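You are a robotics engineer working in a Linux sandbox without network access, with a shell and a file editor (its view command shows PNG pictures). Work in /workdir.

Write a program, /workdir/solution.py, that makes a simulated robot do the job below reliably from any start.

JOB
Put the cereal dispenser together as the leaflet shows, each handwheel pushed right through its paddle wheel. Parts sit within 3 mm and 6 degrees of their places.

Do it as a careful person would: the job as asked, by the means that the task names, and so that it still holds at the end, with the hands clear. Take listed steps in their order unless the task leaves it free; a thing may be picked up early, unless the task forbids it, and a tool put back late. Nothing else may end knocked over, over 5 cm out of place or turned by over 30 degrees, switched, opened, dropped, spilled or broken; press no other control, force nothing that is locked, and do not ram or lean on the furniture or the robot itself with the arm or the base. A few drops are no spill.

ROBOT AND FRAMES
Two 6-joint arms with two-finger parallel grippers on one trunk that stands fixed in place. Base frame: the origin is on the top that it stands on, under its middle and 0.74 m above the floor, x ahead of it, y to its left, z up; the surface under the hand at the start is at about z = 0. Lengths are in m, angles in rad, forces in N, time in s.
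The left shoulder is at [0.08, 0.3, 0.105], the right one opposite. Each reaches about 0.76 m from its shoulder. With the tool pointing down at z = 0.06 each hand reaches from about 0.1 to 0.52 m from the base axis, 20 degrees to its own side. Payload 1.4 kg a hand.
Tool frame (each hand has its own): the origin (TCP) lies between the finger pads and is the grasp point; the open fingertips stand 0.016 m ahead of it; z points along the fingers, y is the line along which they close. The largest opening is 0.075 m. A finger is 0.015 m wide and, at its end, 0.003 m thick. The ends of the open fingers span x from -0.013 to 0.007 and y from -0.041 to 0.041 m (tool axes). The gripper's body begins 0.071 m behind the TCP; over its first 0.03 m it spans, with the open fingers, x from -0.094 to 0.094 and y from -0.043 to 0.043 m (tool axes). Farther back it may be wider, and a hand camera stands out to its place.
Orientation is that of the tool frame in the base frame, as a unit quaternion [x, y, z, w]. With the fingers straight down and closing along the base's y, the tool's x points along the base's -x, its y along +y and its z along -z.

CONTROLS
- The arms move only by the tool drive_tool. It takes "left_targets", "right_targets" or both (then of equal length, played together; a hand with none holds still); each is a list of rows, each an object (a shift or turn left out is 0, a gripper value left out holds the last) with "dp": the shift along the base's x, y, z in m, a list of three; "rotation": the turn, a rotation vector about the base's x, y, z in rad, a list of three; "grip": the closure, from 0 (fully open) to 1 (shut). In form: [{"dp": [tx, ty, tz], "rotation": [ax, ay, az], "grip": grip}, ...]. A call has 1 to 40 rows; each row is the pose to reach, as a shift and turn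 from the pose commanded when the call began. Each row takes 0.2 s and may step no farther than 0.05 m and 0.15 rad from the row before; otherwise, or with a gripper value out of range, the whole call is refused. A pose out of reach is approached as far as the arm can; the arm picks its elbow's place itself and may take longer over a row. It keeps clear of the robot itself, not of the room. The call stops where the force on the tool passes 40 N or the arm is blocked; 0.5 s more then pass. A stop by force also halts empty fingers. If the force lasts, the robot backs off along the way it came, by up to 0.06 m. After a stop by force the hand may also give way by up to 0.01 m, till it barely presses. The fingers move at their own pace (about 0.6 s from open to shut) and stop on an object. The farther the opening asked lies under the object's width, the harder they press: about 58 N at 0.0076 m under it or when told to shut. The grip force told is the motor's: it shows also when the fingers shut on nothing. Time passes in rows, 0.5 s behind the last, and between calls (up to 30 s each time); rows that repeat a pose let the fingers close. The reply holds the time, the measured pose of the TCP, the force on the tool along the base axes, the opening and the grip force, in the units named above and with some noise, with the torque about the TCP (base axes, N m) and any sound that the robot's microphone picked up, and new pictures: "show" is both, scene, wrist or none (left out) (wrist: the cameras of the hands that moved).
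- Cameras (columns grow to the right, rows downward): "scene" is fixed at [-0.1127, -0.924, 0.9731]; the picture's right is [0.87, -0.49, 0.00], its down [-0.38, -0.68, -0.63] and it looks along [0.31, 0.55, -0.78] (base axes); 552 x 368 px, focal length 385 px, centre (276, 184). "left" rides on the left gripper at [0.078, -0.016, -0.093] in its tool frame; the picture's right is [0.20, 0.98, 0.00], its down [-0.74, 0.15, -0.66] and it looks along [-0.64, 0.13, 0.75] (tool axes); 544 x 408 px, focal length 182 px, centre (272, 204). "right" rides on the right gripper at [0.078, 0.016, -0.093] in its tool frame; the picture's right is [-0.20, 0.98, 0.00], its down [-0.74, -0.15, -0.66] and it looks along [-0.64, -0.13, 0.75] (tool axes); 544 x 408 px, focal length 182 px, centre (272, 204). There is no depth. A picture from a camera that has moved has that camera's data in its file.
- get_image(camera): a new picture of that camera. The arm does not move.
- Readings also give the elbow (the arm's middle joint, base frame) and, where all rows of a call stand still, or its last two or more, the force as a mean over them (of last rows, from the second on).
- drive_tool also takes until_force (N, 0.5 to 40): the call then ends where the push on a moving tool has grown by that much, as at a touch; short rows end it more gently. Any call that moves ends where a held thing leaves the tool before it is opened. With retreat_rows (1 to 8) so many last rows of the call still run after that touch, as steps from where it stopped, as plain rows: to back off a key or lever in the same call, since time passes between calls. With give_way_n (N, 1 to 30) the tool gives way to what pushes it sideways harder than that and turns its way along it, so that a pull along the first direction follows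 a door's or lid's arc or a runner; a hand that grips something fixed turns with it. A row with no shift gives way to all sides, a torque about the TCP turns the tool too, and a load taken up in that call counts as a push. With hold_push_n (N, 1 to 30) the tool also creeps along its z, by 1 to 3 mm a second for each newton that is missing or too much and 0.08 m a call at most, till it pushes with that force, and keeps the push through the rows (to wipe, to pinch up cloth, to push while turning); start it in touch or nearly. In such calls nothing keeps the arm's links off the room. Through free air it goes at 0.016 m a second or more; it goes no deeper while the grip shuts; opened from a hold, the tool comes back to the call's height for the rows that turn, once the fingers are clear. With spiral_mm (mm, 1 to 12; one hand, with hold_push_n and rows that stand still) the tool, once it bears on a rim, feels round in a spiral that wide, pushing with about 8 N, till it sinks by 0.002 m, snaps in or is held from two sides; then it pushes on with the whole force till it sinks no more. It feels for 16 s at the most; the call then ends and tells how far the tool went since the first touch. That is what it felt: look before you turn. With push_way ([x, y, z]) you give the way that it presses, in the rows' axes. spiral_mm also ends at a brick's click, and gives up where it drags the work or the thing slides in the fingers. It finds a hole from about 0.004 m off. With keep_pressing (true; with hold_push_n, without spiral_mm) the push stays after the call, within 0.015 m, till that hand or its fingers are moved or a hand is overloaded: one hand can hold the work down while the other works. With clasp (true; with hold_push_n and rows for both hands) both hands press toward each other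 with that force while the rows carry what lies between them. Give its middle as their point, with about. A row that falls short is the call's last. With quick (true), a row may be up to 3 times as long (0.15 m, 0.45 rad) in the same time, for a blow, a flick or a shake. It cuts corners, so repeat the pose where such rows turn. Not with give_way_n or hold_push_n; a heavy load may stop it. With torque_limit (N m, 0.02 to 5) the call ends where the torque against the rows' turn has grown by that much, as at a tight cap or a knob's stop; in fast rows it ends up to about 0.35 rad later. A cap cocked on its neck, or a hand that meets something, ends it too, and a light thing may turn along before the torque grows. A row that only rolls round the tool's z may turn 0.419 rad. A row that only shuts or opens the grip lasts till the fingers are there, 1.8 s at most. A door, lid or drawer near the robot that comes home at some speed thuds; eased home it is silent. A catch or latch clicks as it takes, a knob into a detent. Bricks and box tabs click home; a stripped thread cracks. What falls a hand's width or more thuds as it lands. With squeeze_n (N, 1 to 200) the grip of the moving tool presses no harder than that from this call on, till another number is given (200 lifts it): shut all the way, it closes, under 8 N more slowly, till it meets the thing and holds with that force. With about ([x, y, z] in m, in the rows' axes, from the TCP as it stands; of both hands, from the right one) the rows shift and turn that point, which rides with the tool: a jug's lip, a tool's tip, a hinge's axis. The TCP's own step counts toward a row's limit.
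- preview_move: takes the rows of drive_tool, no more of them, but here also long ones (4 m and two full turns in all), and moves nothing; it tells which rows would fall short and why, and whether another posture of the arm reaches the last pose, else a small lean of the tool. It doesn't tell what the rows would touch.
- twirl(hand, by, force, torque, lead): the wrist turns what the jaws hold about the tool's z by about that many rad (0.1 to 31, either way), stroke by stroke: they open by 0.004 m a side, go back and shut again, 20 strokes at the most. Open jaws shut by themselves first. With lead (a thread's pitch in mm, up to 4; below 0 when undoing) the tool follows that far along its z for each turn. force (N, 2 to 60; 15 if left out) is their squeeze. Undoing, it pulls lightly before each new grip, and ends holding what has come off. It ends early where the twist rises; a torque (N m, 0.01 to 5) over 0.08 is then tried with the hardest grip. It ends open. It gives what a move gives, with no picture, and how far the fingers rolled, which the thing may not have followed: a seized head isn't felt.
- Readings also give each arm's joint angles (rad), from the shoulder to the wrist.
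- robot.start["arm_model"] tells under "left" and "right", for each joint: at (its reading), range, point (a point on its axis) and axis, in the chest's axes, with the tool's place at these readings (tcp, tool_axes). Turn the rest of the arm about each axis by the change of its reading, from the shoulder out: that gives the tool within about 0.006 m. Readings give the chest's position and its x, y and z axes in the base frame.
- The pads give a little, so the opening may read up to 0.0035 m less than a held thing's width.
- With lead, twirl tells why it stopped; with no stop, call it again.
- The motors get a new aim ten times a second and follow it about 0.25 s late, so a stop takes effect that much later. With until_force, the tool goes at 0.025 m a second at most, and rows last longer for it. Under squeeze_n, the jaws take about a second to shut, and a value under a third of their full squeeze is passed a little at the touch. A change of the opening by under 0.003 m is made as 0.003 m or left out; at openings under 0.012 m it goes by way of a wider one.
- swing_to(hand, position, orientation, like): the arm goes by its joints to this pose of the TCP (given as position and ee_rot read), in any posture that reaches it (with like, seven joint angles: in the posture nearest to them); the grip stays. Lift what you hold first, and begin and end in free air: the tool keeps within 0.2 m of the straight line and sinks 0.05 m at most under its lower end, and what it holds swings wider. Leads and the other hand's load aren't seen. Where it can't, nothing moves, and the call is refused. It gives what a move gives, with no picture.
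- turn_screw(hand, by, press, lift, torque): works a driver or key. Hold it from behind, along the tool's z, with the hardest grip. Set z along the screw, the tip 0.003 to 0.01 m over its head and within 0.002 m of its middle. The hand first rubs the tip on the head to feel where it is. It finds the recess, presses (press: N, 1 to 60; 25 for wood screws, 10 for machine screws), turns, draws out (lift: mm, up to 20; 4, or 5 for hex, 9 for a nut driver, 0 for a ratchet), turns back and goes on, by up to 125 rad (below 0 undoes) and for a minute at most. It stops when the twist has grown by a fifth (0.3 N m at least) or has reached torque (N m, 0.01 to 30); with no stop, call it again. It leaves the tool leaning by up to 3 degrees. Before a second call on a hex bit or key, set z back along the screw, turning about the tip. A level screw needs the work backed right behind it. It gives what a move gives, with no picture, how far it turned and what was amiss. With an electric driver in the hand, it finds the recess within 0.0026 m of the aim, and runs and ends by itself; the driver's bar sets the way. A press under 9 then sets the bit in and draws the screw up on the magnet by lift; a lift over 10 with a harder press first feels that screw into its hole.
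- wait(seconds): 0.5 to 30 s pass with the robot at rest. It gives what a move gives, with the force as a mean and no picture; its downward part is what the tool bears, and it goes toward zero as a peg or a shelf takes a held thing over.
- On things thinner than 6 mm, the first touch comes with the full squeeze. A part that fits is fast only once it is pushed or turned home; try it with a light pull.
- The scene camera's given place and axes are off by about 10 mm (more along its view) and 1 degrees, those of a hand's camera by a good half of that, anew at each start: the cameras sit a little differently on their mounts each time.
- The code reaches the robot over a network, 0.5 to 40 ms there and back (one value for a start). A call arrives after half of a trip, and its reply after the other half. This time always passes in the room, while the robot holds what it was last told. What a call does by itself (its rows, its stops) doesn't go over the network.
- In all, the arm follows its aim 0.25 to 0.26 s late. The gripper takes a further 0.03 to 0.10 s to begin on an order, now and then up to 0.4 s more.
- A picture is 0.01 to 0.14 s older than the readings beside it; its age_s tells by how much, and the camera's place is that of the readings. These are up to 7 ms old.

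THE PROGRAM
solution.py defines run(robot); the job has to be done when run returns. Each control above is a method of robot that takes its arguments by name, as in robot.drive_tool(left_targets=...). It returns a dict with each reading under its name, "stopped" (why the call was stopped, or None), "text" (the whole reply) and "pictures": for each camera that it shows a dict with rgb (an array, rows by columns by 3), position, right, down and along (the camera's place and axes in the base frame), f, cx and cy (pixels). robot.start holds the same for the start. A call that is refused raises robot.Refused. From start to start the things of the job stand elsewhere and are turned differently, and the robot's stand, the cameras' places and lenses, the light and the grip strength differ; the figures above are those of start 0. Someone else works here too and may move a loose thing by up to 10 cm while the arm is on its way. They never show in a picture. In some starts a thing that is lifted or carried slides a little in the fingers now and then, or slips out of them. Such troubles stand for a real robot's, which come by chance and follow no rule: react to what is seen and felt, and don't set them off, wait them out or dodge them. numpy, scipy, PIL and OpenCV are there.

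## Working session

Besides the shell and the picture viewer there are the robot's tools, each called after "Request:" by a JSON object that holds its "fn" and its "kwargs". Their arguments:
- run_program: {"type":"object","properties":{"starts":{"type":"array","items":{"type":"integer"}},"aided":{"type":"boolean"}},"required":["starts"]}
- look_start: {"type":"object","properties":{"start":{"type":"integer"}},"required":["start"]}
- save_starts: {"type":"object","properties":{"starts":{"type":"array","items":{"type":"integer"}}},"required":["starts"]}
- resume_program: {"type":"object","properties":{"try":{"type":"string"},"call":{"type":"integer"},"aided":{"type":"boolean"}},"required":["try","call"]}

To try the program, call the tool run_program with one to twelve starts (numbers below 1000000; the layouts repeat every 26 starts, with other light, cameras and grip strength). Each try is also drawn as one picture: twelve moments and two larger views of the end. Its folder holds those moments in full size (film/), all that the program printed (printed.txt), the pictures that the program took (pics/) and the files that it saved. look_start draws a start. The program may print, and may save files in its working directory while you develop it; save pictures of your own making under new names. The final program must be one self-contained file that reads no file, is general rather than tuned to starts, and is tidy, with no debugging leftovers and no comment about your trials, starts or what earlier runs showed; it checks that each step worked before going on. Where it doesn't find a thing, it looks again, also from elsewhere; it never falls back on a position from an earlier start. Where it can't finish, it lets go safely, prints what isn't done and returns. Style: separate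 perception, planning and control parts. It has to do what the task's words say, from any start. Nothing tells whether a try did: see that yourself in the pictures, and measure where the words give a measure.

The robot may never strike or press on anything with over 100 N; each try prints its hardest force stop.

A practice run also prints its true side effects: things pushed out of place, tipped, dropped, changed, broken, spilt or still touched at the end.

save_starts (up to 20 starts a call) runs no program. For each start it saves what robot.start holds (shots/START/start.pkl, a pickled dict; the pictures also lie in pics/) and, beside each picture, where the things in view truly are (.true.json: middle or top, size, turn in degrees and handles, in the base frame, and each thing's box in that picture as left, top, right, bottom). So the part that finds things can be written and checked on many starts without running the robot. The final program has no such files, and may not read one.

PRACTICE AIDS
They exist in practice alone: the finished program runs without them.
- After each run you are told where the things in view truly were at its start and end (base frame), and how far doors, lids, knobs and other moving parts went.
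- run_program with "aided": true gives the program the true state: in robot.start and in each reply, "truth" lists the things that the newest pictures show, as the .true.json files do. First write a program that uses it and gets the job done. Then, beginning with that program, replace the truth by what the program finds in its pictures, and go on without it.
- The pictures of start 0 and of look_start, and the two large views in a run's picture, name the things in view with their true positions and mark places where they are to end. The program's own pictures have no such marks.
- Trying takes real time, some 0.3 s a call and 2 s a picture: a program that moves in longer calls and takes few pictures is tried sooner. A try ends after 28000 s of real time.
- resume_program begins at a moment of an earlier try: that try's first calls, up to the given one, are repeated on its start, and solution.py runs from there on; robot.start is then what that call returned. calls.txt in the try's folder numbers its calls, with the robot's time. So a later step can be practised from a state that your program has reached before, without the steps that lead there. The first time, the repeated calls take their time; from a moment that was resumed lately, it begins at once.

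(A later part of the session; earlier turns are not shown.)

Request:
{"fn": "run_program", "kwargs": {"starts": [361,362,363,365,366,367,369,370], "aided": true}}

```text
start 361: the program ran to its end; ended at 1239 s after 504 calls; force stops 0; side effects: none; picture: runs/073_start361/film.png
truly, at the start (base frame, m): dispenser stand middle [0.205, -0.201, 0.065], turned -84.0 degrees; crumb tray middle [0.374, -0.677, 0.01], turned 12.0 degrees; dispenser bridge middle [0.28, 0.289, 0.006], turned -10.0 degrees; dispenser chute middle [0.236, 0.001, 0.033], turned -78.0 degrees; paddle wheel middle [0.149, -0.006, 0.019], turned -72.0 degrees; orange handwheel middle [0.217, 0.162, 0.017], turned -90.0 degrees; cereal hopper middle [0.369, -0.091, 0.065], turned -86.0 degrees; orange hopper lid middle [0.386, 0.044, 0.016], turned -117.0 degrees; dispenser chute middle [0.159, -0.402, 0.033], turned -91.0 degrees; paddle wheel middle [0.22, -0.494, 0.019], turned -113.0 degrees; green handwheel middle [0.217, -0.562, 0.017], turned -90.0 degrees; cereal hopper middle [0.371, -0.298, 0.065], turned -102.0 degrees; green hopper lid middle [0.352, -0.45, 0.016], turned -93.0 degrees; dispenser leaflet middle [0.583, 0.108, 0.133], turned -88.0 degrees
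truly, at the end (base frame, m): dispenser stand middle [0.308, -0.207, 0.065], turned -79.0 degrees; crumb tray middle [0.307, -0.208, 0.026], turned 101.0 degrees; dispenser bridge middle [0.309, -0.206, 0.116], turned 101.0 degrees; dispenser chute middle [0.298, -0.146, 0.139], turned -79.0 degrees; paddle wheel middle [0.299, -0.146, 0.157], turned -79.0 degrees; orange handwheel middle [0.288, -0.148, 0.157], turned 106.0 degrees; cereal hopper middle [0.535, -0.306, 0.048], turned -137.0 degrees; orange hopper lid middle [0.353, 0.1, 0.016], turned -91.0 degrees; dispenser chute middle [0.32, -0.264, 0.139], turned -79.0 degrees; paddle wheel middle [0.321, -0.264, 0.157], turned -79.0 degrees; green handwheel middle [0.31, -0.267, 0.157], turned -80.0 degrees; cereal hopper middle [0.172, -0.674, 0.065], turned 180.0 degrees; green hopper lid middle [0.349, -0.45, 0.016], turned -92.0 degrees
Not done, or not in its place: hopper, hopper, orange lid, green lid.

start 362: the program ran to its end; ended at 7614 s after 3273 calls; force stops 0; side effects: none; picture: runs/073_start362/film.png
truly, at the start (base frame, m): dispenser stand middle [0.28, -0.201, 0.065], turned -84.0 degrees; crumb tray middle [0.181, -0.677, 0.01], turned -19.0 degrees; dispenser bridge middle [0.313, 0.282, 0.006], turned -5.0 degrees; dispenser chute middle [0.149, -0.043, 0.033], turned -86.0 degrees; paddle wheel middle [0.204, 0.096, 0.019], turned -75.0 degrees; orange handwheel middle [0.217, 0.162, 0.017], turned -90.0 degrees; cereal hopper middle [0.323, 0.011, 0.065], turned -92.0 degrees; orange hopper lid middle [0.37, 0.163, 0.016], turned -96.0 degrees; dispenser chute middle [0.146, -0.433, 0.033], turned -113.0 degrees; paddle wheel middle [0.23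, -0.407, 0.019], turned -91.0 degrees; green handwheel middle [0.217, -0.562, 0.017], turned -90.0 degrees; cereal hopper middle [0.345, -0.415, 0.065], turned -83.0 degrees; green hopper lid middle [0.403, -0.547, 0.016], turned -94.0 degrees; dispenser leaflet middle [0.581, 0.11, 0.133], turned -87.0 degrees
truly, at the end (base frame, m): dispenser stand middle [0.304, -0.201, 0.065], turned -84.0 degrees; crumb tray middle [0.303, -0.202, 0.026], turned 96.0 degrees; dispenser bridge middle [0.305, -0.201, 0.116], turned 96.0 degrees; dispenser chute middle [0.467, -0.117, 0.029], turned 37.0 degrees; orange handwheel middle [0.158, 0.08, 0.017], turned 157.0 degrees; cereal hopper middle [0.323, 0.011, 0.065], turned -92.0 degrees; orange hopper lid middle [0.37, 0.163, 0.016], turned -96.0 degrees; dispenser chute middle [0.311, -0.261, 0.139], turned -84.0 degrees; paddle wheel middle [0.312, -0.261, 0.157], turned -84.0 degrees; green handwheel middle [0.192, -0.549, 0.017], turned 84.0 degrees; cereal hopper middle [0.244, -0.62, 0.06], turned 69.0 degrees; green hopper lid middle [0.403, -0.547, 0.016], turned -94.0 degrees
Not done, or not in its place: chute, paddle wheel, orange handwheel, green handwheel, hopper, hopper, orange lid, green lid.

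start 363: the program ran to its end; ended at 3149 s after 1040 calls; force stops 0; side effects: none; picture: runs/073_start363/film.png
truly, at the start (base frame, m): dispenser stand middle [0.278, -0.298, 0.065], turned -80.0 degrees; crumb tray middle [0.226, -0.789, 0.01], turned 25.0 degrees; dispenser bridge middle [0.313, 0.207, 0.006], turned -10.0 degrees; dispenser chute middle [0.193, -0.093, 0.033], turned -123.0 degrees; paddle wheel middle [0.201, -0.001, 0.019], turned -100.0 degrees; orange handwheel middle [0.217, 0.062, 0.017], turned -90.0 degrees; cereal hopper middle [0.359, -0.078, 0.065], turned -99.0 degrees; orange hopper lid middle [0.353, 0.071, 0.016], turned -95.0 degrees; dispenser chute middle [0.146, -0.367, 0.033], turned -87.0 degrees; paddle wheel middle [0.13, -0.58, 0.019], turned -54.0 degrees; green handwheel middle [0.217, -0.662, 0.017], turned -90.0 degrees; cereal hopper middle [0.319, -0.521, 0.065], turned -96.0 degrees; green hopper lid middle [0.417, -0.656, 0.016], turned -115.0 degrees; dispenser leaflet middle [0.613, 0.073, 0.133], turned -90.0 degrees; card deck middle [0.585, 0.62, 0.01], turned -83.0 degrees
truly, at the end (base frame, m): dispenser stand middle [0.305, -0.299, 0.065], turned -88.0 degrees; crumb tray middle [0.304, -0.3, 0.026], turned -88.0 degrees; dispenser bridge middle [0.306, -0.299, 0.116], turned -88.0 degrees; dispenser chute middle [0.304, -0.24, 0.139], turned -88.0 degrees; paddle wheel middle [0.305, -0.24, 0.157], turned -88.0 degrees; orange handwheel middle [0.293, -0.24, 0.157], turned -94.0 degrees; cereal hopper middle [0.293, 0.027, 0.061], turned -79.0 degrees; orange hopper lid middle [0.361, 0.076, 0.016], turned -98.0 degrees; dispenser chute middle [0.309, -0.359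, 0.139], turned -88.0 degrees; paddle wheel middle [0.31, -0.359, 0.157], turned 93.0 degrees; green handwheel middle [0.298, -0.359, 0.157], turned -86.0 degrees; cereal hopper middle [0.319, -0.521, 0.065], turned -96.0 degrees; green hopper lid middle [0.417, -0.656, 0.016], turned -115.0 degrees
Not done, or not in its place: hopper, hopper, orange lid, green lid.

start 365: the program ran to its end; ended at 3818 s after 1291 calls; force stops 0; side effects: none; picture: runs/073_start365/film.png
truly, at the start (base frame, m): dispenser stand middle [0.255, -0.199, 0.065], turned -81.0 degrees; crumb tray middle [0.265, -0.661, 0.01], turned -3.0 degrees; dispenser bridge middle [0.281, 0.29, 0.006], turned -19.0 degrees; dispenser chute middle [0.133, 0.01, 0.033], turned -100.0 degrees; paddle wheel middle [0.296, 0.053, 0.019], turned -99.0 degrees; orange handwheel middle [0.217, 0.162, 0.017], turned -90.0 degrees; cereal hopper middle [0.394, 0.025, 0.065], turned -87.0 degrees; orange hopper lid middle [0.33, 0.142, 0.016], turned -90.0 degrees; dispenser chute middle [0.166, -0.41, 0.033], turned -77.0 degrees; paddle wheel middle [0.135, -0.484, 0.019], turned -95.0 degrees; green handwheel middle [0.217, -0.562, 0.017], turned -90.0 degrees; cereal hopper middle [0.431, -0.319, 0.065], turned -114.0 degrees; green hopper lid middle [0.403, -0.465, 0.016], turned -101.0 degrees; dispenser leaflet middle [0.584, 0.126, 0.133], turned -93.0 degrees
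truly, at the end (base frame, m): dispenser stand middle [0.271, -0.129, 0.065], turned -82.0 degrees; crumb tray middle [0.27, -0.13, 0.026], turned 98.0 degrees; dispenser bridge middle [0.271, -0.13, 0.116], turned -82.0 degrees; dispenser chute middle [0.263, -0.071, 0.139], turned -82.0 degrees; paddle wheel middle [0.262, -0.071, 0.157], turned -82.0 degrees; orange handwheel middle [0.25, -0.073, 0.157], turned -82.0 degrees; cereal hopper middle [0.367, 0.039, 0.053], turned -22.0 degrees; orange hopper lid middle [0.331, 0.15, 0.016], turned -89.0 degrees; dispenser chute middle [0.28, -0.19, 0.139], turned -82.0 degrees; paddle wheel middle [0.28, -0.19, 0.157], turned -82.0 degrees; green handwheel middle [0.269, -0.192, 0.157], turned -81.0 degrees; cereal hopper middle [0.431, -0.319, 0.065], turned -114.0 degrees; green hopper lid middle [0.403, -0.465, 0.016], turned -101.0 degrees
Not done, or not in its place: hopper, hopper, orange lid, green lid.

start 366: the program ran to its end; ended at 2207 s after 883 calls; force stops 0; side effects: none; picture: runs/073_start366/film.png
truly, at the start (base frame, m): dispenser stand middle [0.222, -0.207, 0.065], turned -90.0 degrees; crumb tray middle [0.249, -0.678, 0.01], turned 18.0 degrees; dispenser bridge middle [0.322, 0.276, 0.006], turned 7.0 degrees; dispenser chute middle [0.099, -0.047, 0.033], turned -71.0 degrees; paddle wheel middle [0.268, 0.072, 0.019], turned -74.0 degrees; orange handwheel middle [0.217, 0.162, 0.017], turned -90.0 degrees; cereal hopper middle [0.362, -0.082, 0.065], turned -74.0 degrees; orange hopper lid middle [0.37, 0.087, 0.016], turned -91.0 degrees; dispenser chute middle [0.179, -0.405, 0.033], turned -105.0 degrees; paddle wheel middle [0.139, -0.49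, 0.019], turned -68.0 degrees; green handwheel middle [0.217, -0.562, 0.017], turned -90.0 degrees; cereal hopper middle [0.382, -0.385, 0.065], turned -123.0 degrees; green hopper lid middle [0.33, -0.542, 0.016], turned -90.0 degrees; dispenser leaflet middle [0.596, 0.16, 0.133], turned -92.0 degrees
truly, at the end (base frame, m): dispenser stand middle [0.293, -0.158, 0.065], turned -87.0 degrees; crumb tray middle [0.292, -0.158, 0.026], turned 93.0 degrees; dispenser bridge middle [0.293, -0.157, 0.116], turned 93.0 degrees; dispenser chute middle [0.291, -0.097, 0.139], turned -87.0 degrees; paddle wheel middle [0.292, -0.096, 0.157], turned -87.0 degrees; orange handwheel middle [0.28, -0.097, 0.157], turned -95.0 degrees; cereal hopper middle [0.456, 0.097, 0.06], turned -91.0 degrees; orange hopper lid middle [0.363, 0.087, 0.016], turned -89.0 degrees; dispenser chute middle [0.297, -0.218, 0.139], turned -87.0 degrees; paddle wheel middle [0.297, -0.218, 0.157], turned -87.0 degrees; green handwheel middle [0.286, -0.219, 0.157], turned -87.0 degrees; cereal hopper middle [0.382, -0.385, 0.065], turned -123.0 degrees; green hopper lid middle [0.33, -0.542, 0.016], turned -90.0 degrees
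Not done, or not in its place: hopper, hopper, orange lid, green lid.

start 367: the program ran to its end; ended at 1475 s after 573 calls; force stops 0; side effects: none; picture: runs/073_start367/film.png
truly, at the start (base frame, m): dispenser stand middle [0.245, -0.199, 0.065], turned -84.0 degrees; crumb tray middle [0.213, -0.707, 0.01], turned -16.0 degrees; dispenser bridge middle [0.293, 0.285, 0.006], turned -1.0 degrees; dispenser chute middle [0.171, 0.019, 0.033], turned -92.0 degrees; paddle wheel middle [0.118, 0.1, 0.019], turned -106.0 degrees; orange handwheel middle [0.217, 0.162, 0.017], turned -90.0 degrees; cereal hopper middle [0.421, -0.112, 0.065], turned -66.0 degrees; orange hopper lid middle [0.382, 0.129, 0.016], turned -81.0 degrees; dispenser chute middle [0.265, -0.412, 0.033], turned -84.0 degrees; paddle wheel middle [0.13, -0.415, 0.019], turned -66.0 degrees; green handwheel middle [0.217, -0.562, 0.017], turned -90.0 degrees; cereal hopper middle [0.399, -0.417, 0.065], turned -70.0 degrees; green hopper lid middle [0.357, -0.573, 0.016], turned -92.0 degrees; dispenser leaflet middle [0.571, 0.184, 0.133], turned -91.0 degrees
truly, at the end (base frame, m): dispenser stand middle [0.26, -0.167, 0.065], turned -82.0 degrees; crumb tray middle [0.259, -0.167, 0.026], turned 98.0 degrees; dispenser bridge middle [0.261, -0.167, 0.116], turned -82.0 degrees; dispenser chute middle [0.253, -0.107, 0.139], turned -82.0 degrees; paddle wheel middle [0.254, -0.107, 0.157], turned 97.0 degrees; orange handwheel middle [0.243, -0.108, 0.157], turned -82.0 degrees; cereal hopper middle [0.534, -0.084, 0.048], turned -169.0 degrees; orange hopper lid middle [0.382, 0.129, 0.016], turned -81.0 degrees; dispenser chute middle [0.27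, -0.226, 0.139], turned -82.0 degrees; paddle wheel middle [0.271, -0.225, 0.157], turned -82.0 degrees; green handwheel middle [0.259, -0.227, 0.157], turned -81.0 degrees; cereal hopper middle [0.401, -0.421, 0.065], turned -72.0 degrees; green hopper lid middle [0.357, -0.573, 0.016], turned -92.0 degrees
Not done, or not in its place: hopper, hopper, orange lid, green lid.

start 369: the program ran to its end; ended at 1109 s after 499 calls; force stops 0; side effects: none; picture: runs/073_start369/film.png
truly, at the start (base frame, m): dispenser stand middle [0.236, -0.309, 0.065], turned -87.0 degrees; crumb tray middle [0.203, -0.764, 0.01], turned 6.0 degrees; dispenser bridge middle [0.209, 0.175, 0.006], turned 1.0 degrees; dispenser chute middle [0.119, -0.108, 0.033], turned -125.0 degrees; paddle wheel middle [0.244, -0.086, 0.019], turned -96.0 degrees; orange handwheel middle [0.217, 0.062, 0.017], turned -90.0 degrees; cereal hopper middle [0.371, -0.084, 0.065], turned -76.0 degrees; orange hopper lid middle [0.377, 0.045, 0.016], turned -96.0 degrees; dispenser chute middle [0.101, -0.439, 0.033], turned -98.0 degrees; paddle wheel middle [0.183, -0.498, 0.019], turned -114.0 degrees; green handwheel middle [0.217, -0.662, 0.017], turned -90.0 degrees; cereal hopper middle [0.458, -0.467, 0.065], turned -66.0 degrees; green hopper lid middle [0.344, -0.624, 0.016], turned -104.0 degrees; dispenser leaflet middle [0.591, 0.028, 0.133], turned -85.0 degrees; card deck middle [0.585, 0.62, 0.01], turned -83.0 degrees
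truly, at the end (base frame, m): dispenser stand middle [0.295, -0.324, 0.065], turned -83.0 degrees; crumb tray middle [0.294, -0.325, 0.026], turned 97.0 degrees; dispenser bridge middle [0.295, -0.325, 0.116], turned -83.0 degrees; dispenser chute middle [0.288, -0.265, 0.139], turned -83.0 degrees; paddle wheel middle [0.382, -0.262, 0.019], turned -69.0 degrees; orange handwheel middle [0.236, -0.08, 0.017], turned -25.0 degrees; cereal hopper middle [0.118, 0.014, 0.048], turned -1.0 degrees; orange hopper lid middle [0.377, 0.045, 0.016], turned -96.0 degrees; dispenser chute middle [0.302, -0.384, 0.139], turned 98.0 degrees; paddle wheel middle [0.302, -0.384, 0.157], turned -82.0 degrees; green handwheel middle [0.217, -0.662, 0.017], turned -90.0 degrees; cereal hopper middle [0.458, -0.467, 0.065], turned -66.0 degrees; green hopper lid middle [0.344, -0.624, 0.016], turned -104.0 degrees
Not done, or not in its place: paddle wheel, orange handwheel, green handwheel, hopper, hopper, orange lid, green lid.

start 370: the program ran to its end; ended at 1634 s after 729 calls; force stops 0; side effects: none; picture: runs/073_start370/film.png
truly, at the start (base frame, m): dispenser stand middle [0.269, -0.302, 0.065], turned -99.0 degrees; crumb tray middle [0.278, -0.786, 0.01], turned -23.0 degrees; dispenser bridge middle [0.252, 0.188, 0.006], turned -10.0 degrees; dispenser chute middle [0.155, -0.1, 0.033], turned -77.0 degrees; paddle wheel middle [0.147, -0.007, 0.019], turned -87.0 degrees; orange handwheel middle [0.217, 0.062, 0.017], turned -90.0 degrees; cereal hopper middle [0.321, -0.075, 0.065], turned -87.0 degrees; orange hopper lid middle [0.349, 0.054, 0.016], turned -95.0 degrees; dispenser chute middle [0.147, -0.534, 0.033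], turned -90.0 degrees; paddle wheel middle [0.117, -0.611, 0.019], turned -75.0 degrees; green handwheel middle [0.217, -0.662, 0.017], turned -90.0 degrees; cereal hopper middle [0.426, -0.489, 0.065], turned -85.0 degrees; green hopper lid middle [0.352, -0.635, 0.016], turned -80.0 degrees; dispenser leaflet middle [0.602, -0.021, 0.133], turned -89.0 degrees; card deck middle [0.585, 0.62, 0.01], turned -83.0 degrees
truly, at the end (base frame, m): dispenser stand middle [0.316, -0.247, 0.065], turned -99.0 degrees; crumb tray middle [0.315, -0.247, 0.026], turned 81.0 degrees; dispenser bridge middle [0.316, -0.247, 0.116], turned 81.0 degrees; dispenser chute middle [0.326, -0.188, 0.139], turned -98.0 degrees; paddle wheel middle [0.326, -0.187, 0.157], turned -98.0 degrees; orange handwheel middle [0.315, -0.186, 0.157], turned -100.0 degrees; cereal hopper middle [0.326, -0.188, 0.231], turned 82.0 degrees; orange hopper lid middle [0.326, -0.188, 0.305], turned -98.0 degrees; dispenser chute middle [0.307, -0.307, 0.139], turned 83.0 degrees; paddle wheel middle [0.308, -0.306, 0.157], turned -97.0 degrees; green handwheel middle [0.297, -0.305, 0.157], turned -97.0 degrees; cereal hopper middle [0.308, -0.307, 0.231], turned -97.0 degrees; green hopper lid middle [0.308, -0.306, 0.305], turned -7.0 degrees
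The dispenser is put together.
```

```bash
cd /workdir; for s in 361 363 365 366 367 369 370; do echo "=== $s"; awk '/DROP/{f=1} f' runs/073_start$s/log.txt | grep -E "DROP|FOUND hop|LOST hop|MOVE hopper|DONE hopper|TROUBLE|STOPP|FINISH|END ho" | cut -c1-175 | head -14; done
```

```text
=== 361
 27    61 DROP hopper [ 417. -448.  229.]
 30    63 TROUBLE dropped on purpose T [113.8 155.   65. ] yaw -18 tilt 0 z [0.0, 0.13] bel [150.  25. 163.] st [0.205, -0.201]
 37    70 FOUND hopper right [ 528. -346.   48.] T [174.1 298.4  48. ] yaw -84 tilt 90 z [0.0, 0.095] bel [-0.  3. -0.] st [0.205, -0.201]
 39    76 MOVE hopper right 2.9 [ 0.18 -0.68] [ -9.  -1. 105.  54.  90.   2.] [-79.  15.  86.  57.  93.  10.] plan 3s
 55   106 LOST hopper right [ 390. -839.   65.] T [467.  -82.3  65. ] yaw 264 tilt 0 z [0.0, 0.13] bel [184. 195.   1.] st [0.205, -0.201]
 55   106   DONE hopper  T [467.  -82.3  65. ] yaw 264 tilt 0 z [0.0, 0.13] bel [2. 3. 1.] st [0.205, -0.201]
 61   120 FOUND hopper right [ 533. -343.   47.] T [174.1 298.4  48. ] yaw -84 tilt 90 z [0.0, 0.095] bel [-2.  9. -0.] st [0.205, -0.201]
 85   172 TROUBLE the stand has moved T [ 0.  0. 65.] yaw 0 tilt 0 z [0.0, 0.13] bel [-0. -0.  2.] st [0.297, -0.23]
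398   841 MOVE hopper right 14.6 [ 0.18 -0.5 ] [-14.  28.  82.  56.  74. -53.] [-54.  -6. 123.  67. 109. 104.] plan 1s
400   845 TROUBLE the hopper is not where it was T [174.  182.2  48. ] yaw -89 tilt 90 z [0.0, 0.095] bel [-2.  2. -1.] st [0.308, -0.207]
403   848 MOVE hopper right 15.3 [ 0.18 -0.5 ] [-14.  28.  82.  56.  74. -53.] [-54.  -6. 123.  67. 109. 104.] plan 1s
412   874 TROUBLE the fingers did not close on the hopper as they should T [174.  182.2  48. ] yaw -89 tilt 90 z [0.0, 0.095] bel [-2.  2. -1.] st [0.308, -0.207]
413   874 MOVE hopper right 17.0 [ 0.18 -0.5 ] [-14.  28.  82.  56.  74. -53.] [-54.  -6. 123.  67. 109. 104.] plan 2s
422   896 TROUBLE the fingers did not close on the hopper as they should T [170.8 186.8  48. ] yaw -61 tilt 90 z [0.0, 0.095] bel [-1.  1.  0.] st [0.308, -0.207]
=== 363
364   823 DROP hopper [326. -89. 203.]
367   826 TROUBLE dropped on purpose T [-216.2   56.6   79. ] yaw -10 tilt 2 z [0.011, 0.146] bel [  6. -29. 129.] st [0.305, -0.299]
382   876 FOUND hopper right [289.  63.  65.] T [-356.7   13.5   63. ] yaw 89 tilt 88 z [0.01, 0.115] bel [ -5. -12.   0.] st [0.305, -0.299]
392   909 MOVE hopper right 1.6 seat [ 74.  16.  96.  28. 125.  36.] [ 36. -25.  95.  65. 115.  23.] plan 11s
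405   943 TROUBLE the fingers did not close on the hopper as they should T [-356.7   13.5   63. ] yaw 89 tilt 88 z [0.01, 0.115] bel [-15. -17.   0.] st [0.305, -0.299]
406   943 MOVE hopper right 1.9 seat [ 48.   9. 103.  42.  44. -56.] [ 36. -25.  95.  65. 115.  23.] plan 0s
408   950 TROUBLE the hopper has moved T [-356.7   13.5   62. ] yaw 88 tilt 88 z [0.01, 0.115] bel [-142. -254.   -1.] st [0.305, -0.299]
422  1000 LOST hopper right [282.  58.  47.] T [-356.7   13.5   62. ] yaw 88 tilt 88 z [0.01, 0.115] bel [  0. -19. -16.] st [0.305, -0.299]
437  1054 FOUND hopper right [298.  42.  65.] T [-356.7   13.5   62. ] yaw 88 tilt 88 z [0.01, 0.115] bel [16. -4.  1.] st [0.305, -0.299]
448  1097 MOVE hopper right 2.1 seat [ 75.   8. 106.  22. 119.  27.] [ 36. -25.  95.  65. 114.  23.] plan 25s
450  1104 TROUBLE the hopper is not where it was T [-356.7   13.5   62. ] yaw 88 tilt 88 z [0.01, 0.115] bel [-13. -39.   1.] st [0.305, -0.299]
454  1119 LOST hopper left [262.  70.  65.] T [-356.7   13.5   62. ] yaw 88 tilt 88 z [0.01, 0.115] bel [-13. -39.   1.] st [0.305, -0.299]
467  1179 FOUND hopper left [282.  57.  47.] T [-356.7   13.5   62. ] yaw 88 tilt 88 z [0.01, 0.115] bel [  1. -19. -16.] st [0.305, -0.299]
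476  1201 MOVE hopper left 12.9 [0.22 0.  ] [ 61.  12. 105.  62.  90. -92.] [ 55.  16. 100.  63.  90.  77.] plan 16s
=== 365
343   756 DROP hopper [374. -30. 181.]
346   758 TROUBLE dropped on purpose T [-139.9  139.8   84. ] yaw -5 tilt 2 z [0.017, 0.151] bel [ 69. -32. 109.] st [0.271, -0.129]
354   776 FOUND hopper right [151. -23.  47.] T [-146.4  115.5   53. ] yaw 61 tilt 68 z [-0.015, 0.122] bel [  27. -230.   -6.] st [0.271, -0.129]
362   801 LOST hopper left [343.  51.  65.] T [-146.4  115.5   53. ] yaw 61 tilt 68 z [-0.015, 0.122] bel [-13. -28.  12.] st [0.271, -0.129]
375   839 FOUND hopper left [338.  51.  65.] T [-146.4  115.5   53. ] yaw 61 tilt 68 z [-0.015, 0.122] bel [-13. -33.  12.] st [0.271, -0.129]
387   872 MOVE hopper left 2.1 seat [ 41. -15. 129.  17. 107.  15.] [ 45.  11.  64.  59.  64. -24.] plan 14s
390   883 TROUBLE the hopper is not where it was T [-146.4  115.5   53. ] yaw 61 tilt 68 z [-0.015, 0.122] bel [-13. -33.  12.] st [0.271, -0.129]
393   889 LOST hopper left [338.  51.  65.] T [-146.4  115.5   53. ] yaw 61 tilt 68 z [-0.015, 0.122] bel [-13. -33.  12.] st [0.271, -0.129]
403   917 FOUND hopper right [361. 235.  65.] T [-146.4  115.5   53. ] yaw 61 tilt 68 z [-0.015, 0.122] bel [-190.   22.   13.] st [0.271, -0.129]
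414   951 LOST hopper right [ 319. -901.   65.] T [210.4 132.   65. ] yaw -32 tilt 0 z [0.0, 0.13] bel [ 565. -234.   -1.] st [0.271, -0.129]
424   976 FOUND hopper left [390.  43.  47.] T [-146.4  115.5   53. ] yaw 61 tilt 68 z [-0.015, 0.122] bel [ 4. 17. -5.] st [0.271, -0.129]
426   980 MOVE hopper right 5.3 seat [  68.   41.   80.   44.  128. -102.] [ 55. -17.  89.  66. 122.  33.] plan 19s
430   995 TROUBLE the hopper has moved T [-146.4  115.5   53. ] yaw 61 tilt 68 z [-0.015, 0.122] bel [10. 19. -4.] st [0.271, -0.129]
431   995 MOVE hopper right 5.8 seat [ 69.  40.  81.  46. 128. -99.] [ 55. -17.  89.  66. 122.  33.] plan 1s
=== 366
 47   101 DROP hopper [411.  78. 156.]
 50   104 TROUBLE dropped on purpose T [-125.  140.   84.] yaw 16 tilt 1 z [0.019, 0.15] bel [-161.   39.   74.] st [0.222, -0.207]
 59   119 FOUND hopper left [446.  92.  65.] T [-304.  234.   60.] yaw -1 tilt 52 z [-0.018, 0.137] bel [  3. -20.   6.] st [0.222, -0.207]
 65   135 MOVE hopper left 3.5 [0.32 0.24] [24. 25. 73. 61. 91.  5.] [  2.  -3. 107.  60.  76. -41.] plan 5s
 68   145 TROUBLE the hopper is not where it was T [-304.  234.   60.] yaw -1 tilt 52 z [-0.018, 0.137] bel [ 15. -31.   7.] st [0.222, -0.207]
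 71   149 LOST hopper left [435.  79.  65.] T [-304.  234.   60.] yaw -1 tilt 52 z [-0.018, 0.137] bel [ 15. -31.   7.] st [0.222, -0.207]
 88   199 FOUND hopper left [ 347. -917.   65.] T [178. 160.  65.] yaw -33 tilt 0 z [0.0, 0.13] bel [529. -40.  -3.] st [0.222, -0.207]
 94   214 LOST hopper right [ 347. -916.   65.] T [178. 160.  65.] yaw -33 tilt 0 z [0.0, 0.13] bel [528. -40.  -3.] st [0.222, -0.207]
130   272 FOUND hopper right [452.  70.  65.] T [-246.1  176.1   60. ] yaw -4 tilt 52 z [-0.018, 0.137] bel [ 25. -13.   6.] st [0.293, -0.158]
135   289 LOST hopper left [452.  70.  65.] T [-246.1  176.1   60. ] yaw -4 tilt 52 z [-0.018, 0.137] bel [ 25. -14.   7.] st [0.293, -0.158]
137   293 FOUND hopper left [ 350. -761.   65.] T [231.3  77.   65. ] yaw -36 tilt 0 z [0.0, 0.13] bel [372. -59.  -1.] st [0.293, -0.158]
143   306 LOST hopper right [ 350. -761.   65.] T [231.3  77.   65. ] yaw -36 tilt 0 z [0.0, 0.13] bel [371. -59.  -0.] st [0.293, -0.158]
155   330 FOUND hopper left [ 380. -901.   65.] T [231.3  77.   65. ] yaw -36 tilt 0 z [0.0, 0.13] bel [513. -37.  -0.] st [0.293, -0.158]
164   357 LOST hopper left [ 380. -900.   65.] T [231.3  77.   65. ] yaw -36 tilt 0 z [0.0, 0.13] bel [513. -37.  -0.] st [0.293, -0.158]
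=== 367
 27    62 DROP hopper [ 345. -317.  235.]
 30    65 TROUBLE dropped on purpose T [232.9 130.4  65. ] yaw 14 tilt 0 z [0.0, 0.13] bel [-100.  -58.  171.] st [0.245, -0.199]
 57   127 FOUND hopper right [502.  42.  48.] T [-84.2 299.4  48. ] yaw -85 tilt 90 z [0.0, 0.095] bel [-117.  -23.   -0.] st [0.245, -0.199]
 62   146 LOST hopper left [503.  42.  48.] T [-84.2 299.4  48. ] yaw -85 tilt 90 z [0.0, 0.095] bel [-117.  -23.    0.] st [0.245, -0.199]
 64   151 FOUND hopper left [ 401. -867.   65.] T [237.1 131.9  65. ] yaw 12 tilt 0 z [0.0, 0.13] bel [448. -79.   0.] st [0.245, -0.199]
 70   167 LOST hopper right [ 401. -867.   65.] T [237.1 131.9  65. ] yaw 12 tilt 0 z [0.0, 0.13] bel [448. -79.   0.] st [0.245, -0.199]
113   253 FOUND hopper left [504.  85.  48.] T [-43.1 282.7  48. ] yaw -87 tilt 90 z [0.0, 0.095] bel [-160.  -11.    1.] st [0.26, -0.166]
130   301 LOST hopper right [503.  90.  48.] T [-43.1 282.7  48. ] yaw -87 tilt 90 z [0.0, 0.095] bel [-166.   -9.    2.] st [0.26, -0.166]
183   467 FOUND hopper right [498. -82.  48.] T [-44.1 282.9  48. ] yaw -87 tilt 90 z [0.0, 0.095] bel [  4. -44.   1.] st [0.26, -0.167]
236   598 LOST hopper left [502. -81.  47.] T [-44.1 282.9  48. ] yaw -87 tilt 90 z [0.0, 0.095] bel [  6. -40.   0.] st [0.26, -0.167]
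241   613 FOUND hopper left [ 146. -468.   65.] T [271.2 104.3  65. ] yaw 10 tilt 0 z [0.0, 0.13] bel [  12. -278.   -2.] st [0.26, -0.167]
259   670 LOST hopper right [ 147. -553.   47.] T [271.2 104.3  65. ] yaw 10 tilt 0 z [0.0, 0.13] bel [  95. -291.  -20.] st [0.26, -0.167]
261   676 FOUND hopper right [ 426. -143.   65.] T [-44.1 282.9  48. ] yaw -87 tilt 90 z [0.0, 0.095] bel [  54. -126.   18.] st [0.26, -0.167]
277   723 LOST hopper left [ 38. 178.  65.] T [-44.1 282.9  48. ] yaw -87 tilt 90 z [0.0, 0.095] bel [-328. -454.   17.] st [0.26, -0.167]
=== 369
390   849 DROP hopper [233. -24. 113.]
393   852 TROUBLE dropped on purpose T [-228.3  101.6   84. ] yaw 7 tilt 1 z [0.018, 0.15] bel [ -83. -137.   34.] st [0.295, -0.324]
398   854 FOUND hopper right [126.  14.  47.] T [-357.1 -134.5   48. ] yaw 82 tilt 90 z [0.0, 0.095] bel [-2. -2. -1.] st [0.295, -0.324]
406   885 TROUBLE the chute is not where it was T [ -2.5 103.1  29. ] yaw 191 tilt 90 z [0.0, 0.058] bel [-1. -1.  1.] st [0.295, -0.324]
495  1096 STOPPING the hands find no way to put the paddle wheel in
499  1109 END ho [-297.1 -134.5 -183. ] yaw -8.0 tilt 90 bel 9.00
499  1109 END ho [ 101.8  144.4 -166. ] yaw 17.0 tilt 0 bel 9.00
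=== 370
 28    60 DROP hopper [ 250. -629.  267.]
 31    63 TROUBLE dropped on purpose T [160.1 184.3  65. ] yaw 14 tilt 0 z [0.0, 0.13] bel [ 171. -167.  201.] st [0.269, -0.302]
 36    66 FOUND hopper right [ 244. -513.   47.] T [217.2  -3.1  48. ] yaw 256 tilt 90 z [0.0, 0.095] bel [ 0. -1. -1.] st [0.269, -0.302]
118   264 TROUBLE the bridge is not where it was T [-469.8  -51.1    6. ] yaw 89 tilt 0 z [0.0, 0.012] bel [ 50. -82.   0.] st [0.316, -0.247]
356   738 TROUBLE the orange handwheel does not go in T [-63.2 -67.7 161. ] yaw 2 tilt 90 z [0.14, 0.182] bel [  5. -14.  -7.] st [0.316, -0.247]
414   868 MOVE hopper right 11.5 [ 0.24 -0.52] [-65.  16.  99.  63.  90.  47.] [-45.  10. 107.  61.  90. -45.] plan 2s
424   897 TROUBLE the fingers did not close on the hopper as they should T [278.8 -40.9  48. ] yaw 256 tilt 90 z [0.0, 0.095] bel [ 2.  2. -1.] st [0.316, -0.247]
425   897 MOVE hopper right 12.9 [ 0.24 -0.52] [-61.  10. 106.  56.  97.  50.] [-49.   4. 113.  55.  82. -49.] plan 3s
433   918 TROUBLE the fingers did not close on the hopper as they should T [278.8 -40.9  48. ] yaw 257 tilt 90 z [0.0, 0.095] bel [ 3.  1. -2.] st [0.316, -0.247]
434   918 MOVE hopper right 14.6 [ 0.24 -0.52] [-65.  16. 100.  63.  90.  47.] [-45.  10. 107.  61.  90. -45.] plan 3s
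442   940 TROUBLE the fingers did not close on the hopper as they should T [277.  -42.2  48. ] yaw 256 tilt 90 z [0.0, 0.095] bel [ 4.  2. -2.] st [0.316, -0.247]
443   940 MOVE hopper right 16.0 [ 0.24 -0.52] [-61.  10. 107.  56.  98.  50.] [-49.   4. 113.  55.  82. -49.] plan 3s
450   959 TROUBLE the fingers did not close on the hopper as they should T [276.9 -41.2  48. ] yaw 257 tilt 90 z [0.0, 0.095] bel [ 4.  1. -3.] st [0.316, -0.247]
451   959 MOVE hopper right 16.3 [ 0.2 -0.5] [-77.  21. 100.  64.  66.  36.] [-35.   8. 117.  66. 106. -56.] plan 3s
```

```bash
cd /workdir; python3 - <<'E'
from PIL import Image
import glob
ims=[]
for s in (361,362,363,365,366,367,369):
    f=sorted(glob.glob(f'runs/073_start{s}/film/*'))
    im=Image.open(f'runs/073_start{s}/film.png').crop((20,600,620,1000)); ims.append(im.resize((510,340)))
W=Image.new('RGB',(510*3,340*3))
for k,im in enumerate(ims): W.paste(im,(k%3*510,k//3*340))
W.save('view/a.png'); print(f[-3:])
E
```

```text
['runs/073_start369/film/09_924s.png', 'runs/073_start369/film/10_1055s.png', 'runs/073_start369/film/11_1109s.png']
```

View /workdir/view/a.png

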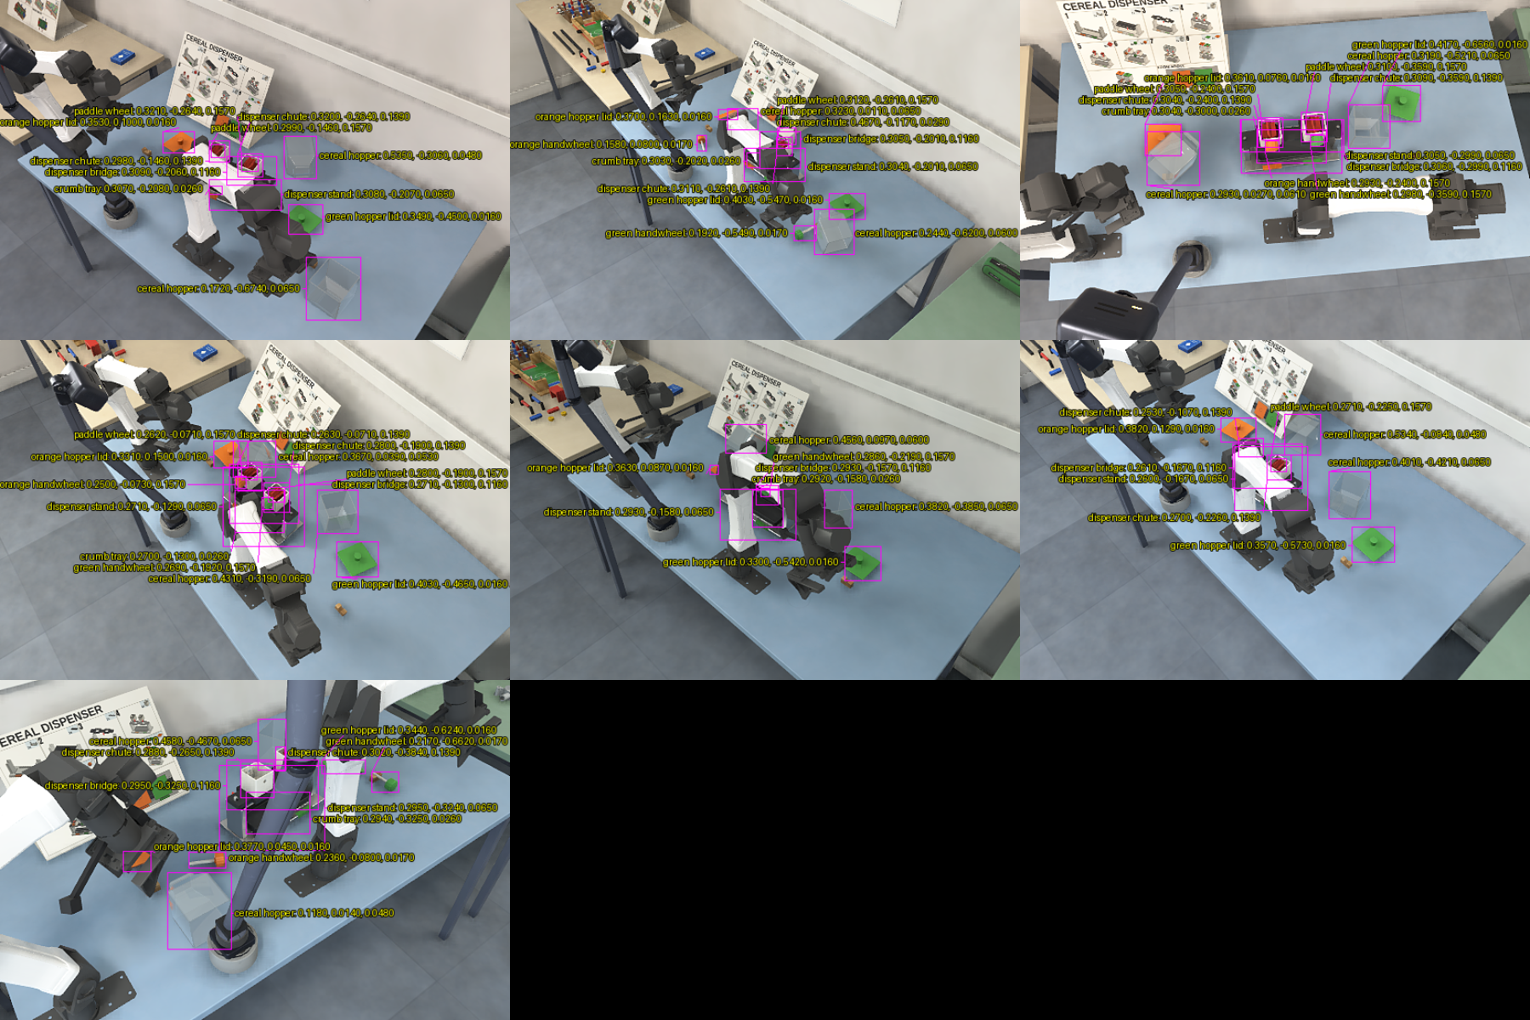

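```bash
cd /workdir; awk '$1>=403 && $1<=424' runs/073_start361/log.txt | cut -c1-150 | head -32; echo; awk '$1>=414 && $1<=520' runs/073_start370/log.txt | grep -E "MOVE|grip|TROUBLE|DONE|glide" | cut -c1-150 | head -60
```

```text
403   848  look right 
403   848 MOVE hopper right 15.3 [ 0.18 -0.5 ] [-14.  28.  82.  56.  74. -53.] [-54.  -6. 123.  67. 109. 104.] plan 1s
405   851  look right  ho 0.39/200
407   856  look right  ho 0.34/216
408   864   glide err [-0.3  0.3 -1.4] [ 0.1  0.3 -0. ] F [2.1, -0.9, 0.9]
409   866   grip 0 -> 57.2
411   868   grip 72 -> 72.1
412   874   glide err [ 1.3 -0.5  1.7] [ 0.1 -0.2  0.2] F [-2.2, 0.8, -0.5]
412   874 TROUBLE the fingers did not close on the hopper as they should T [174.  182.2  48. ] yaw -89 tilt 90 z [0.0, 0.095] bel [-2.  2. -1.] st [0.
413   874  look scene 
413   874 CHECKPOINT 
413   874 MOVE hopper right 17.0 [ 0.18 -0.5 ] [-14.  28.  82.  56.  74. -53.] [-54.  -6. 123.  67. 109. 104.] plan 2s
415   879  look right  ho 0.36/205
416   883   glide err [-0.6  0.5 -2.3] [ 0.1  0.3 -0.1] F [1.5, -0.8, -1.1]
417   883  look right  ho 0.37/218
418   889   glide err [-0.8  0.5  1.1] [ 0.  -0.2 -0.1] F [-1.1, 0.6, -0.8]
419   890   grip 0 -> 57.5
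421   892   grip 72 -> 71.6
422   896   glide err [-0.5  0.5 -4.3] [0.1 0.8 0.1] F [3.0, -0.7, 0.9]
422   896 TROUBLE the fingers did not close on the hopper as they should T [170.8 186.8  48. ] yaw -61 tilt 90 z [0.0, 0.095] bel [-1.  1.  0.] st [0.
423   896  look scene 
423   896 CHECKPOINT 
423   896 MOVE hopper right 16.5 [ 0.06 -0.56] [-25.  31.  85.  62.  68. 111.] [-107.   15.  107.   69.   74.   49.] plan 2s

414   868   DONE green handwheel [ 0.3 -0.7 -0.1  0.1  0.9  0.3] T [ 61.2  -9.5 157. ] yaw 1 tilt 91 z [0.135, 0.178] bel [ 0. -1.  0.] st [0.316, -0.
414   868 MOVE hopper right 11.5 [ 0.24 -0.52] [-65.  16.  99.  63.  90.  47.] [-45.  10. 107.  61.  90. -45.] plan 2s
419   886   glide err [-1.6 -0.9 -0.8] [ 0.1  0.3 -0.1] F [0.6, -0.6, 0.0]
420   889   glide err [-0.1  0.6 -1.1] [0.3 0.2 0.2] F [0.3, -0.4, -0.2]
421   891   grip 0 -> 57.3
423   892   grip 72 -> 72.3
424   897   glide err [ 0.3 -0.8  0.4] [-0.3 -0.2  0.1] F [0.1, 0.4, -1.0]
424   897 TROUBLE the fingers did not close on the hopper as they should T [278.8 -40.9  48. ] yaw 256 tilt 90 z [0.0, 0.095] bel [ 2.  2. -1.] st [0.
425   897 MOVE hopper right 12.9 [ 0.24 -0.52] [-61.  10. 106.  56.  97.  50.] [-49.   4. 113.  55.  82. -49.] plan 3s
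428   909   glide err [-1.4 -0.3  0.8] [-0.4  0.  -0.1] F [0.7, -0.3, 0.1]
429   911   glide err [-1.2  0.7 -1.7] [ 0.2  0.4 -0. ] F [-0.2, 0.4, -1.1]
430   913   grip 0 -> 57.4
432   914   grip 72 -> 72.4
433   918   glide err [ 0.4 -1.2 -3. ] [-0.3 -0.   0.2] F [-1.2, 2.1, -2.5]
433   918 TROUBLE the fingers did not close on the hopper as they should T [278.8 -40.9  48. ] yaw 257 tilt 90 z [0.0, 0.095] bel [ 3.  1. -2.] st [0.
434   918 MOVE hopper right 14.6 [ 0.24 -0.52] [-65.  16. 100.  63.  90.  47.] [-45.  10. 107.  61.  90. -45.] plan 3s
437   930   glide err [-1.5  0.7  1.5] [-0.3 -0.  -0.1] F [0.0, 0.6, 0.4]
438   933   glide err [ 0.7 -0.4  0.4] [-0.2 -0.1 -0. ] F [-1.0, 1.1, -1.5]
439   934   grip 0 -> 57.3
441   936   grip 72 -> 72.3
442   940   glide err [ 1.  -0.9  0.5] [-0.6 -0.2  0.3] F [0.1, -0.1, 0.2]
442   940 TROUBLE the fingers did not close on the hopper as they should T [277.  -42.2  48. ] yaw 256 tilt 90 z [0.0, 0.095] bel [ 4.  2. -2.] st [0.
443   940 MOVE hopper right 16.0 [ 0.24 -0.52] [-61.  10. 107.  56.  98.  50.] [-49.   4. 113.  55.  82. -49.] plan 3s
446   952   glide err [-1.2 -0.7  0.2] [-0.5  0.1 -0.1] F [0.1, 0.6, 0.2]
447   953   grip 0 -> 57.3
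449   955   grip 72 -> 72.3
450   959   glide err [-0.5 -1.2 -3.8] [-0.1  0.1  0. ] F [-1.1, -0.4, -1.9]
450   959 TROUBLE the fingers did not close on the hopper as they should T [276.9 -41.2  48. ] yaw 257 tilt 90 z [0.0, 0.095] bel [ 4.  1. -3.] st [0.
451   959 MOVE hopper right 16.3 [ 0.2 -0.5] [-77.  21. 100.  64.  66.  36.] [-35.   8. 117.  66. 106. -56.] plan 3s
454   975   glide err [-0.3 -0.1  0.4] [-0.2  0.1  0.1] F [0.1, -1.8, 0.2]
455   976   grip 0 -> 55.0
457   978   grip 72 -> 72.1
458   984   glide err [-0.3 -0.3 -1. ] [-0.   0.1 -0.3] F [0.3, 1.4, -0.4]
458   984 TROUBLE the fingers did not close on the hopper as they should T [277.  -42.2  48. ] yaw 256 tilt 90 z [0.0, 0.095] bel [ 2.  2. -4.] st [0.
459   984 MOVE hopper right 17.7 [ 0.24 -0.52] [-67.  -2. 121.  40.  87.  45.] [-49.   4. 113.  55.  82. -49.] plan 3s
462   994   glide err [-2.6 -0.7 -0.7] [-0.6  0.6 -0.6] F [0.5, 1.5, -2.2]
464  1000   glide err [-0.1 -0.8  2.5] [-0.3  0.1 -0. ] F [-0.3, 1.4, -0.1]
465  1002   glide err [-0.3 -0.7 -0.1] [-0.1 -0.   0.1] F [-0.8, 1.4, -0.4]
466  1004   grip 0 -> 54.1
468  1005   grip 72 -> 72.1
469  1009   glide err [ 0.5 -0.2 -5.6] [0.5 0.3 0.2] F [-1.5, 0.3, -1.8]
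469  1009 TROUBLE the fingers did not close on the hopper as they should T [266.  -42.9  48. ] yaw 263 tilt 90 z [0.0, 0.095] bel [ 4.  1. -3.] st [0.
470  1009 MOVE hopper right 17.2 [ 0.22 -0.52] [-66.  23.  93.  70.  84.  40.] [-41.   8. 113.  63.  98. -63.] plan 3s
472  1016 TROUBLE the hopper has moved T [246.1 -39.   48. ] yaw 256 tilt 90 z [0.0, 0.095] bel [ 2.  1. -3.] st [0.316, -0.247]
473  1016 MOVE hopper right 13.8 [ 0.23 -0.54] [-57.   5. 112.  56.  99.  56.] [-55.   5. 112.  56.  81. -54.] plan 3s
476  1028   glide err [-0.8 -0.5  1.6] [-0.3 -0.  -0.1] F [-0.1, 0.4, 1.0]
477  1030   glide err [-0.3 -0.6 -0.6] [-0.2  0.2  0. ] F [-0.2, -0.1, 0.6]
478  1032   grip 0 -> 57.4
480  1034   grip 72 -> 72.4
481  1037   glide err [ 0.3 -1.3 -3.7] [-0.   0.1  0.3] F [0.3, 0.9, -0.8]
481  1037 TROUBLE the fingers did not close on the hopper as they should T [246.1 -39.   48. ] yaw 256 tilt 90 z [0.0, 0.095] bel [ 3.  0. -3.] st [0.
482  1037 MOVE hopper right 15.0 [ 0.22 -0.54] [-66.  17. 101.  67.  83.  47.] [-44.  10. 109.  63.  99. -66.] plan 3s
485  1050   glide err [-1.9  2.8 -0.3] [0.2 0.2 0.1] F [-0.4, 0.9, -1.3]
486  1053   glide err [ 0.5 -1.4 -0.1] [ 0. -0. -0.] F [0.5, -0.4, -0.1]
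487  1054   grip 0 -> 57.3
489  1056   grip 72 -> 72.3
490  1060   glide err [ 1.  -1.7 -1.8] [-0.4 -0.2 -0. ] F [0.1, 0.9, -0.7]
490  1060 TROUBLE the fingers did not close on the hopper as they should T [246.1 -39.   48. ] yaw 255 tilt 90 z [0.0, 0.095] bel [ 2.  0. -3.] st [0.
491  1060 MOVE hopper right 16.3 [ 0.23 -0.54] [-57.   5. 113.  56.  99.  55.] [-55.   5. 112.  56.  81. -54.] plan 3s
494  1072   glide err [-0.9 -0.3  1.7] [-0.3 -0.1 -0.1] F [-0.7, -0.9, 0.4]
```

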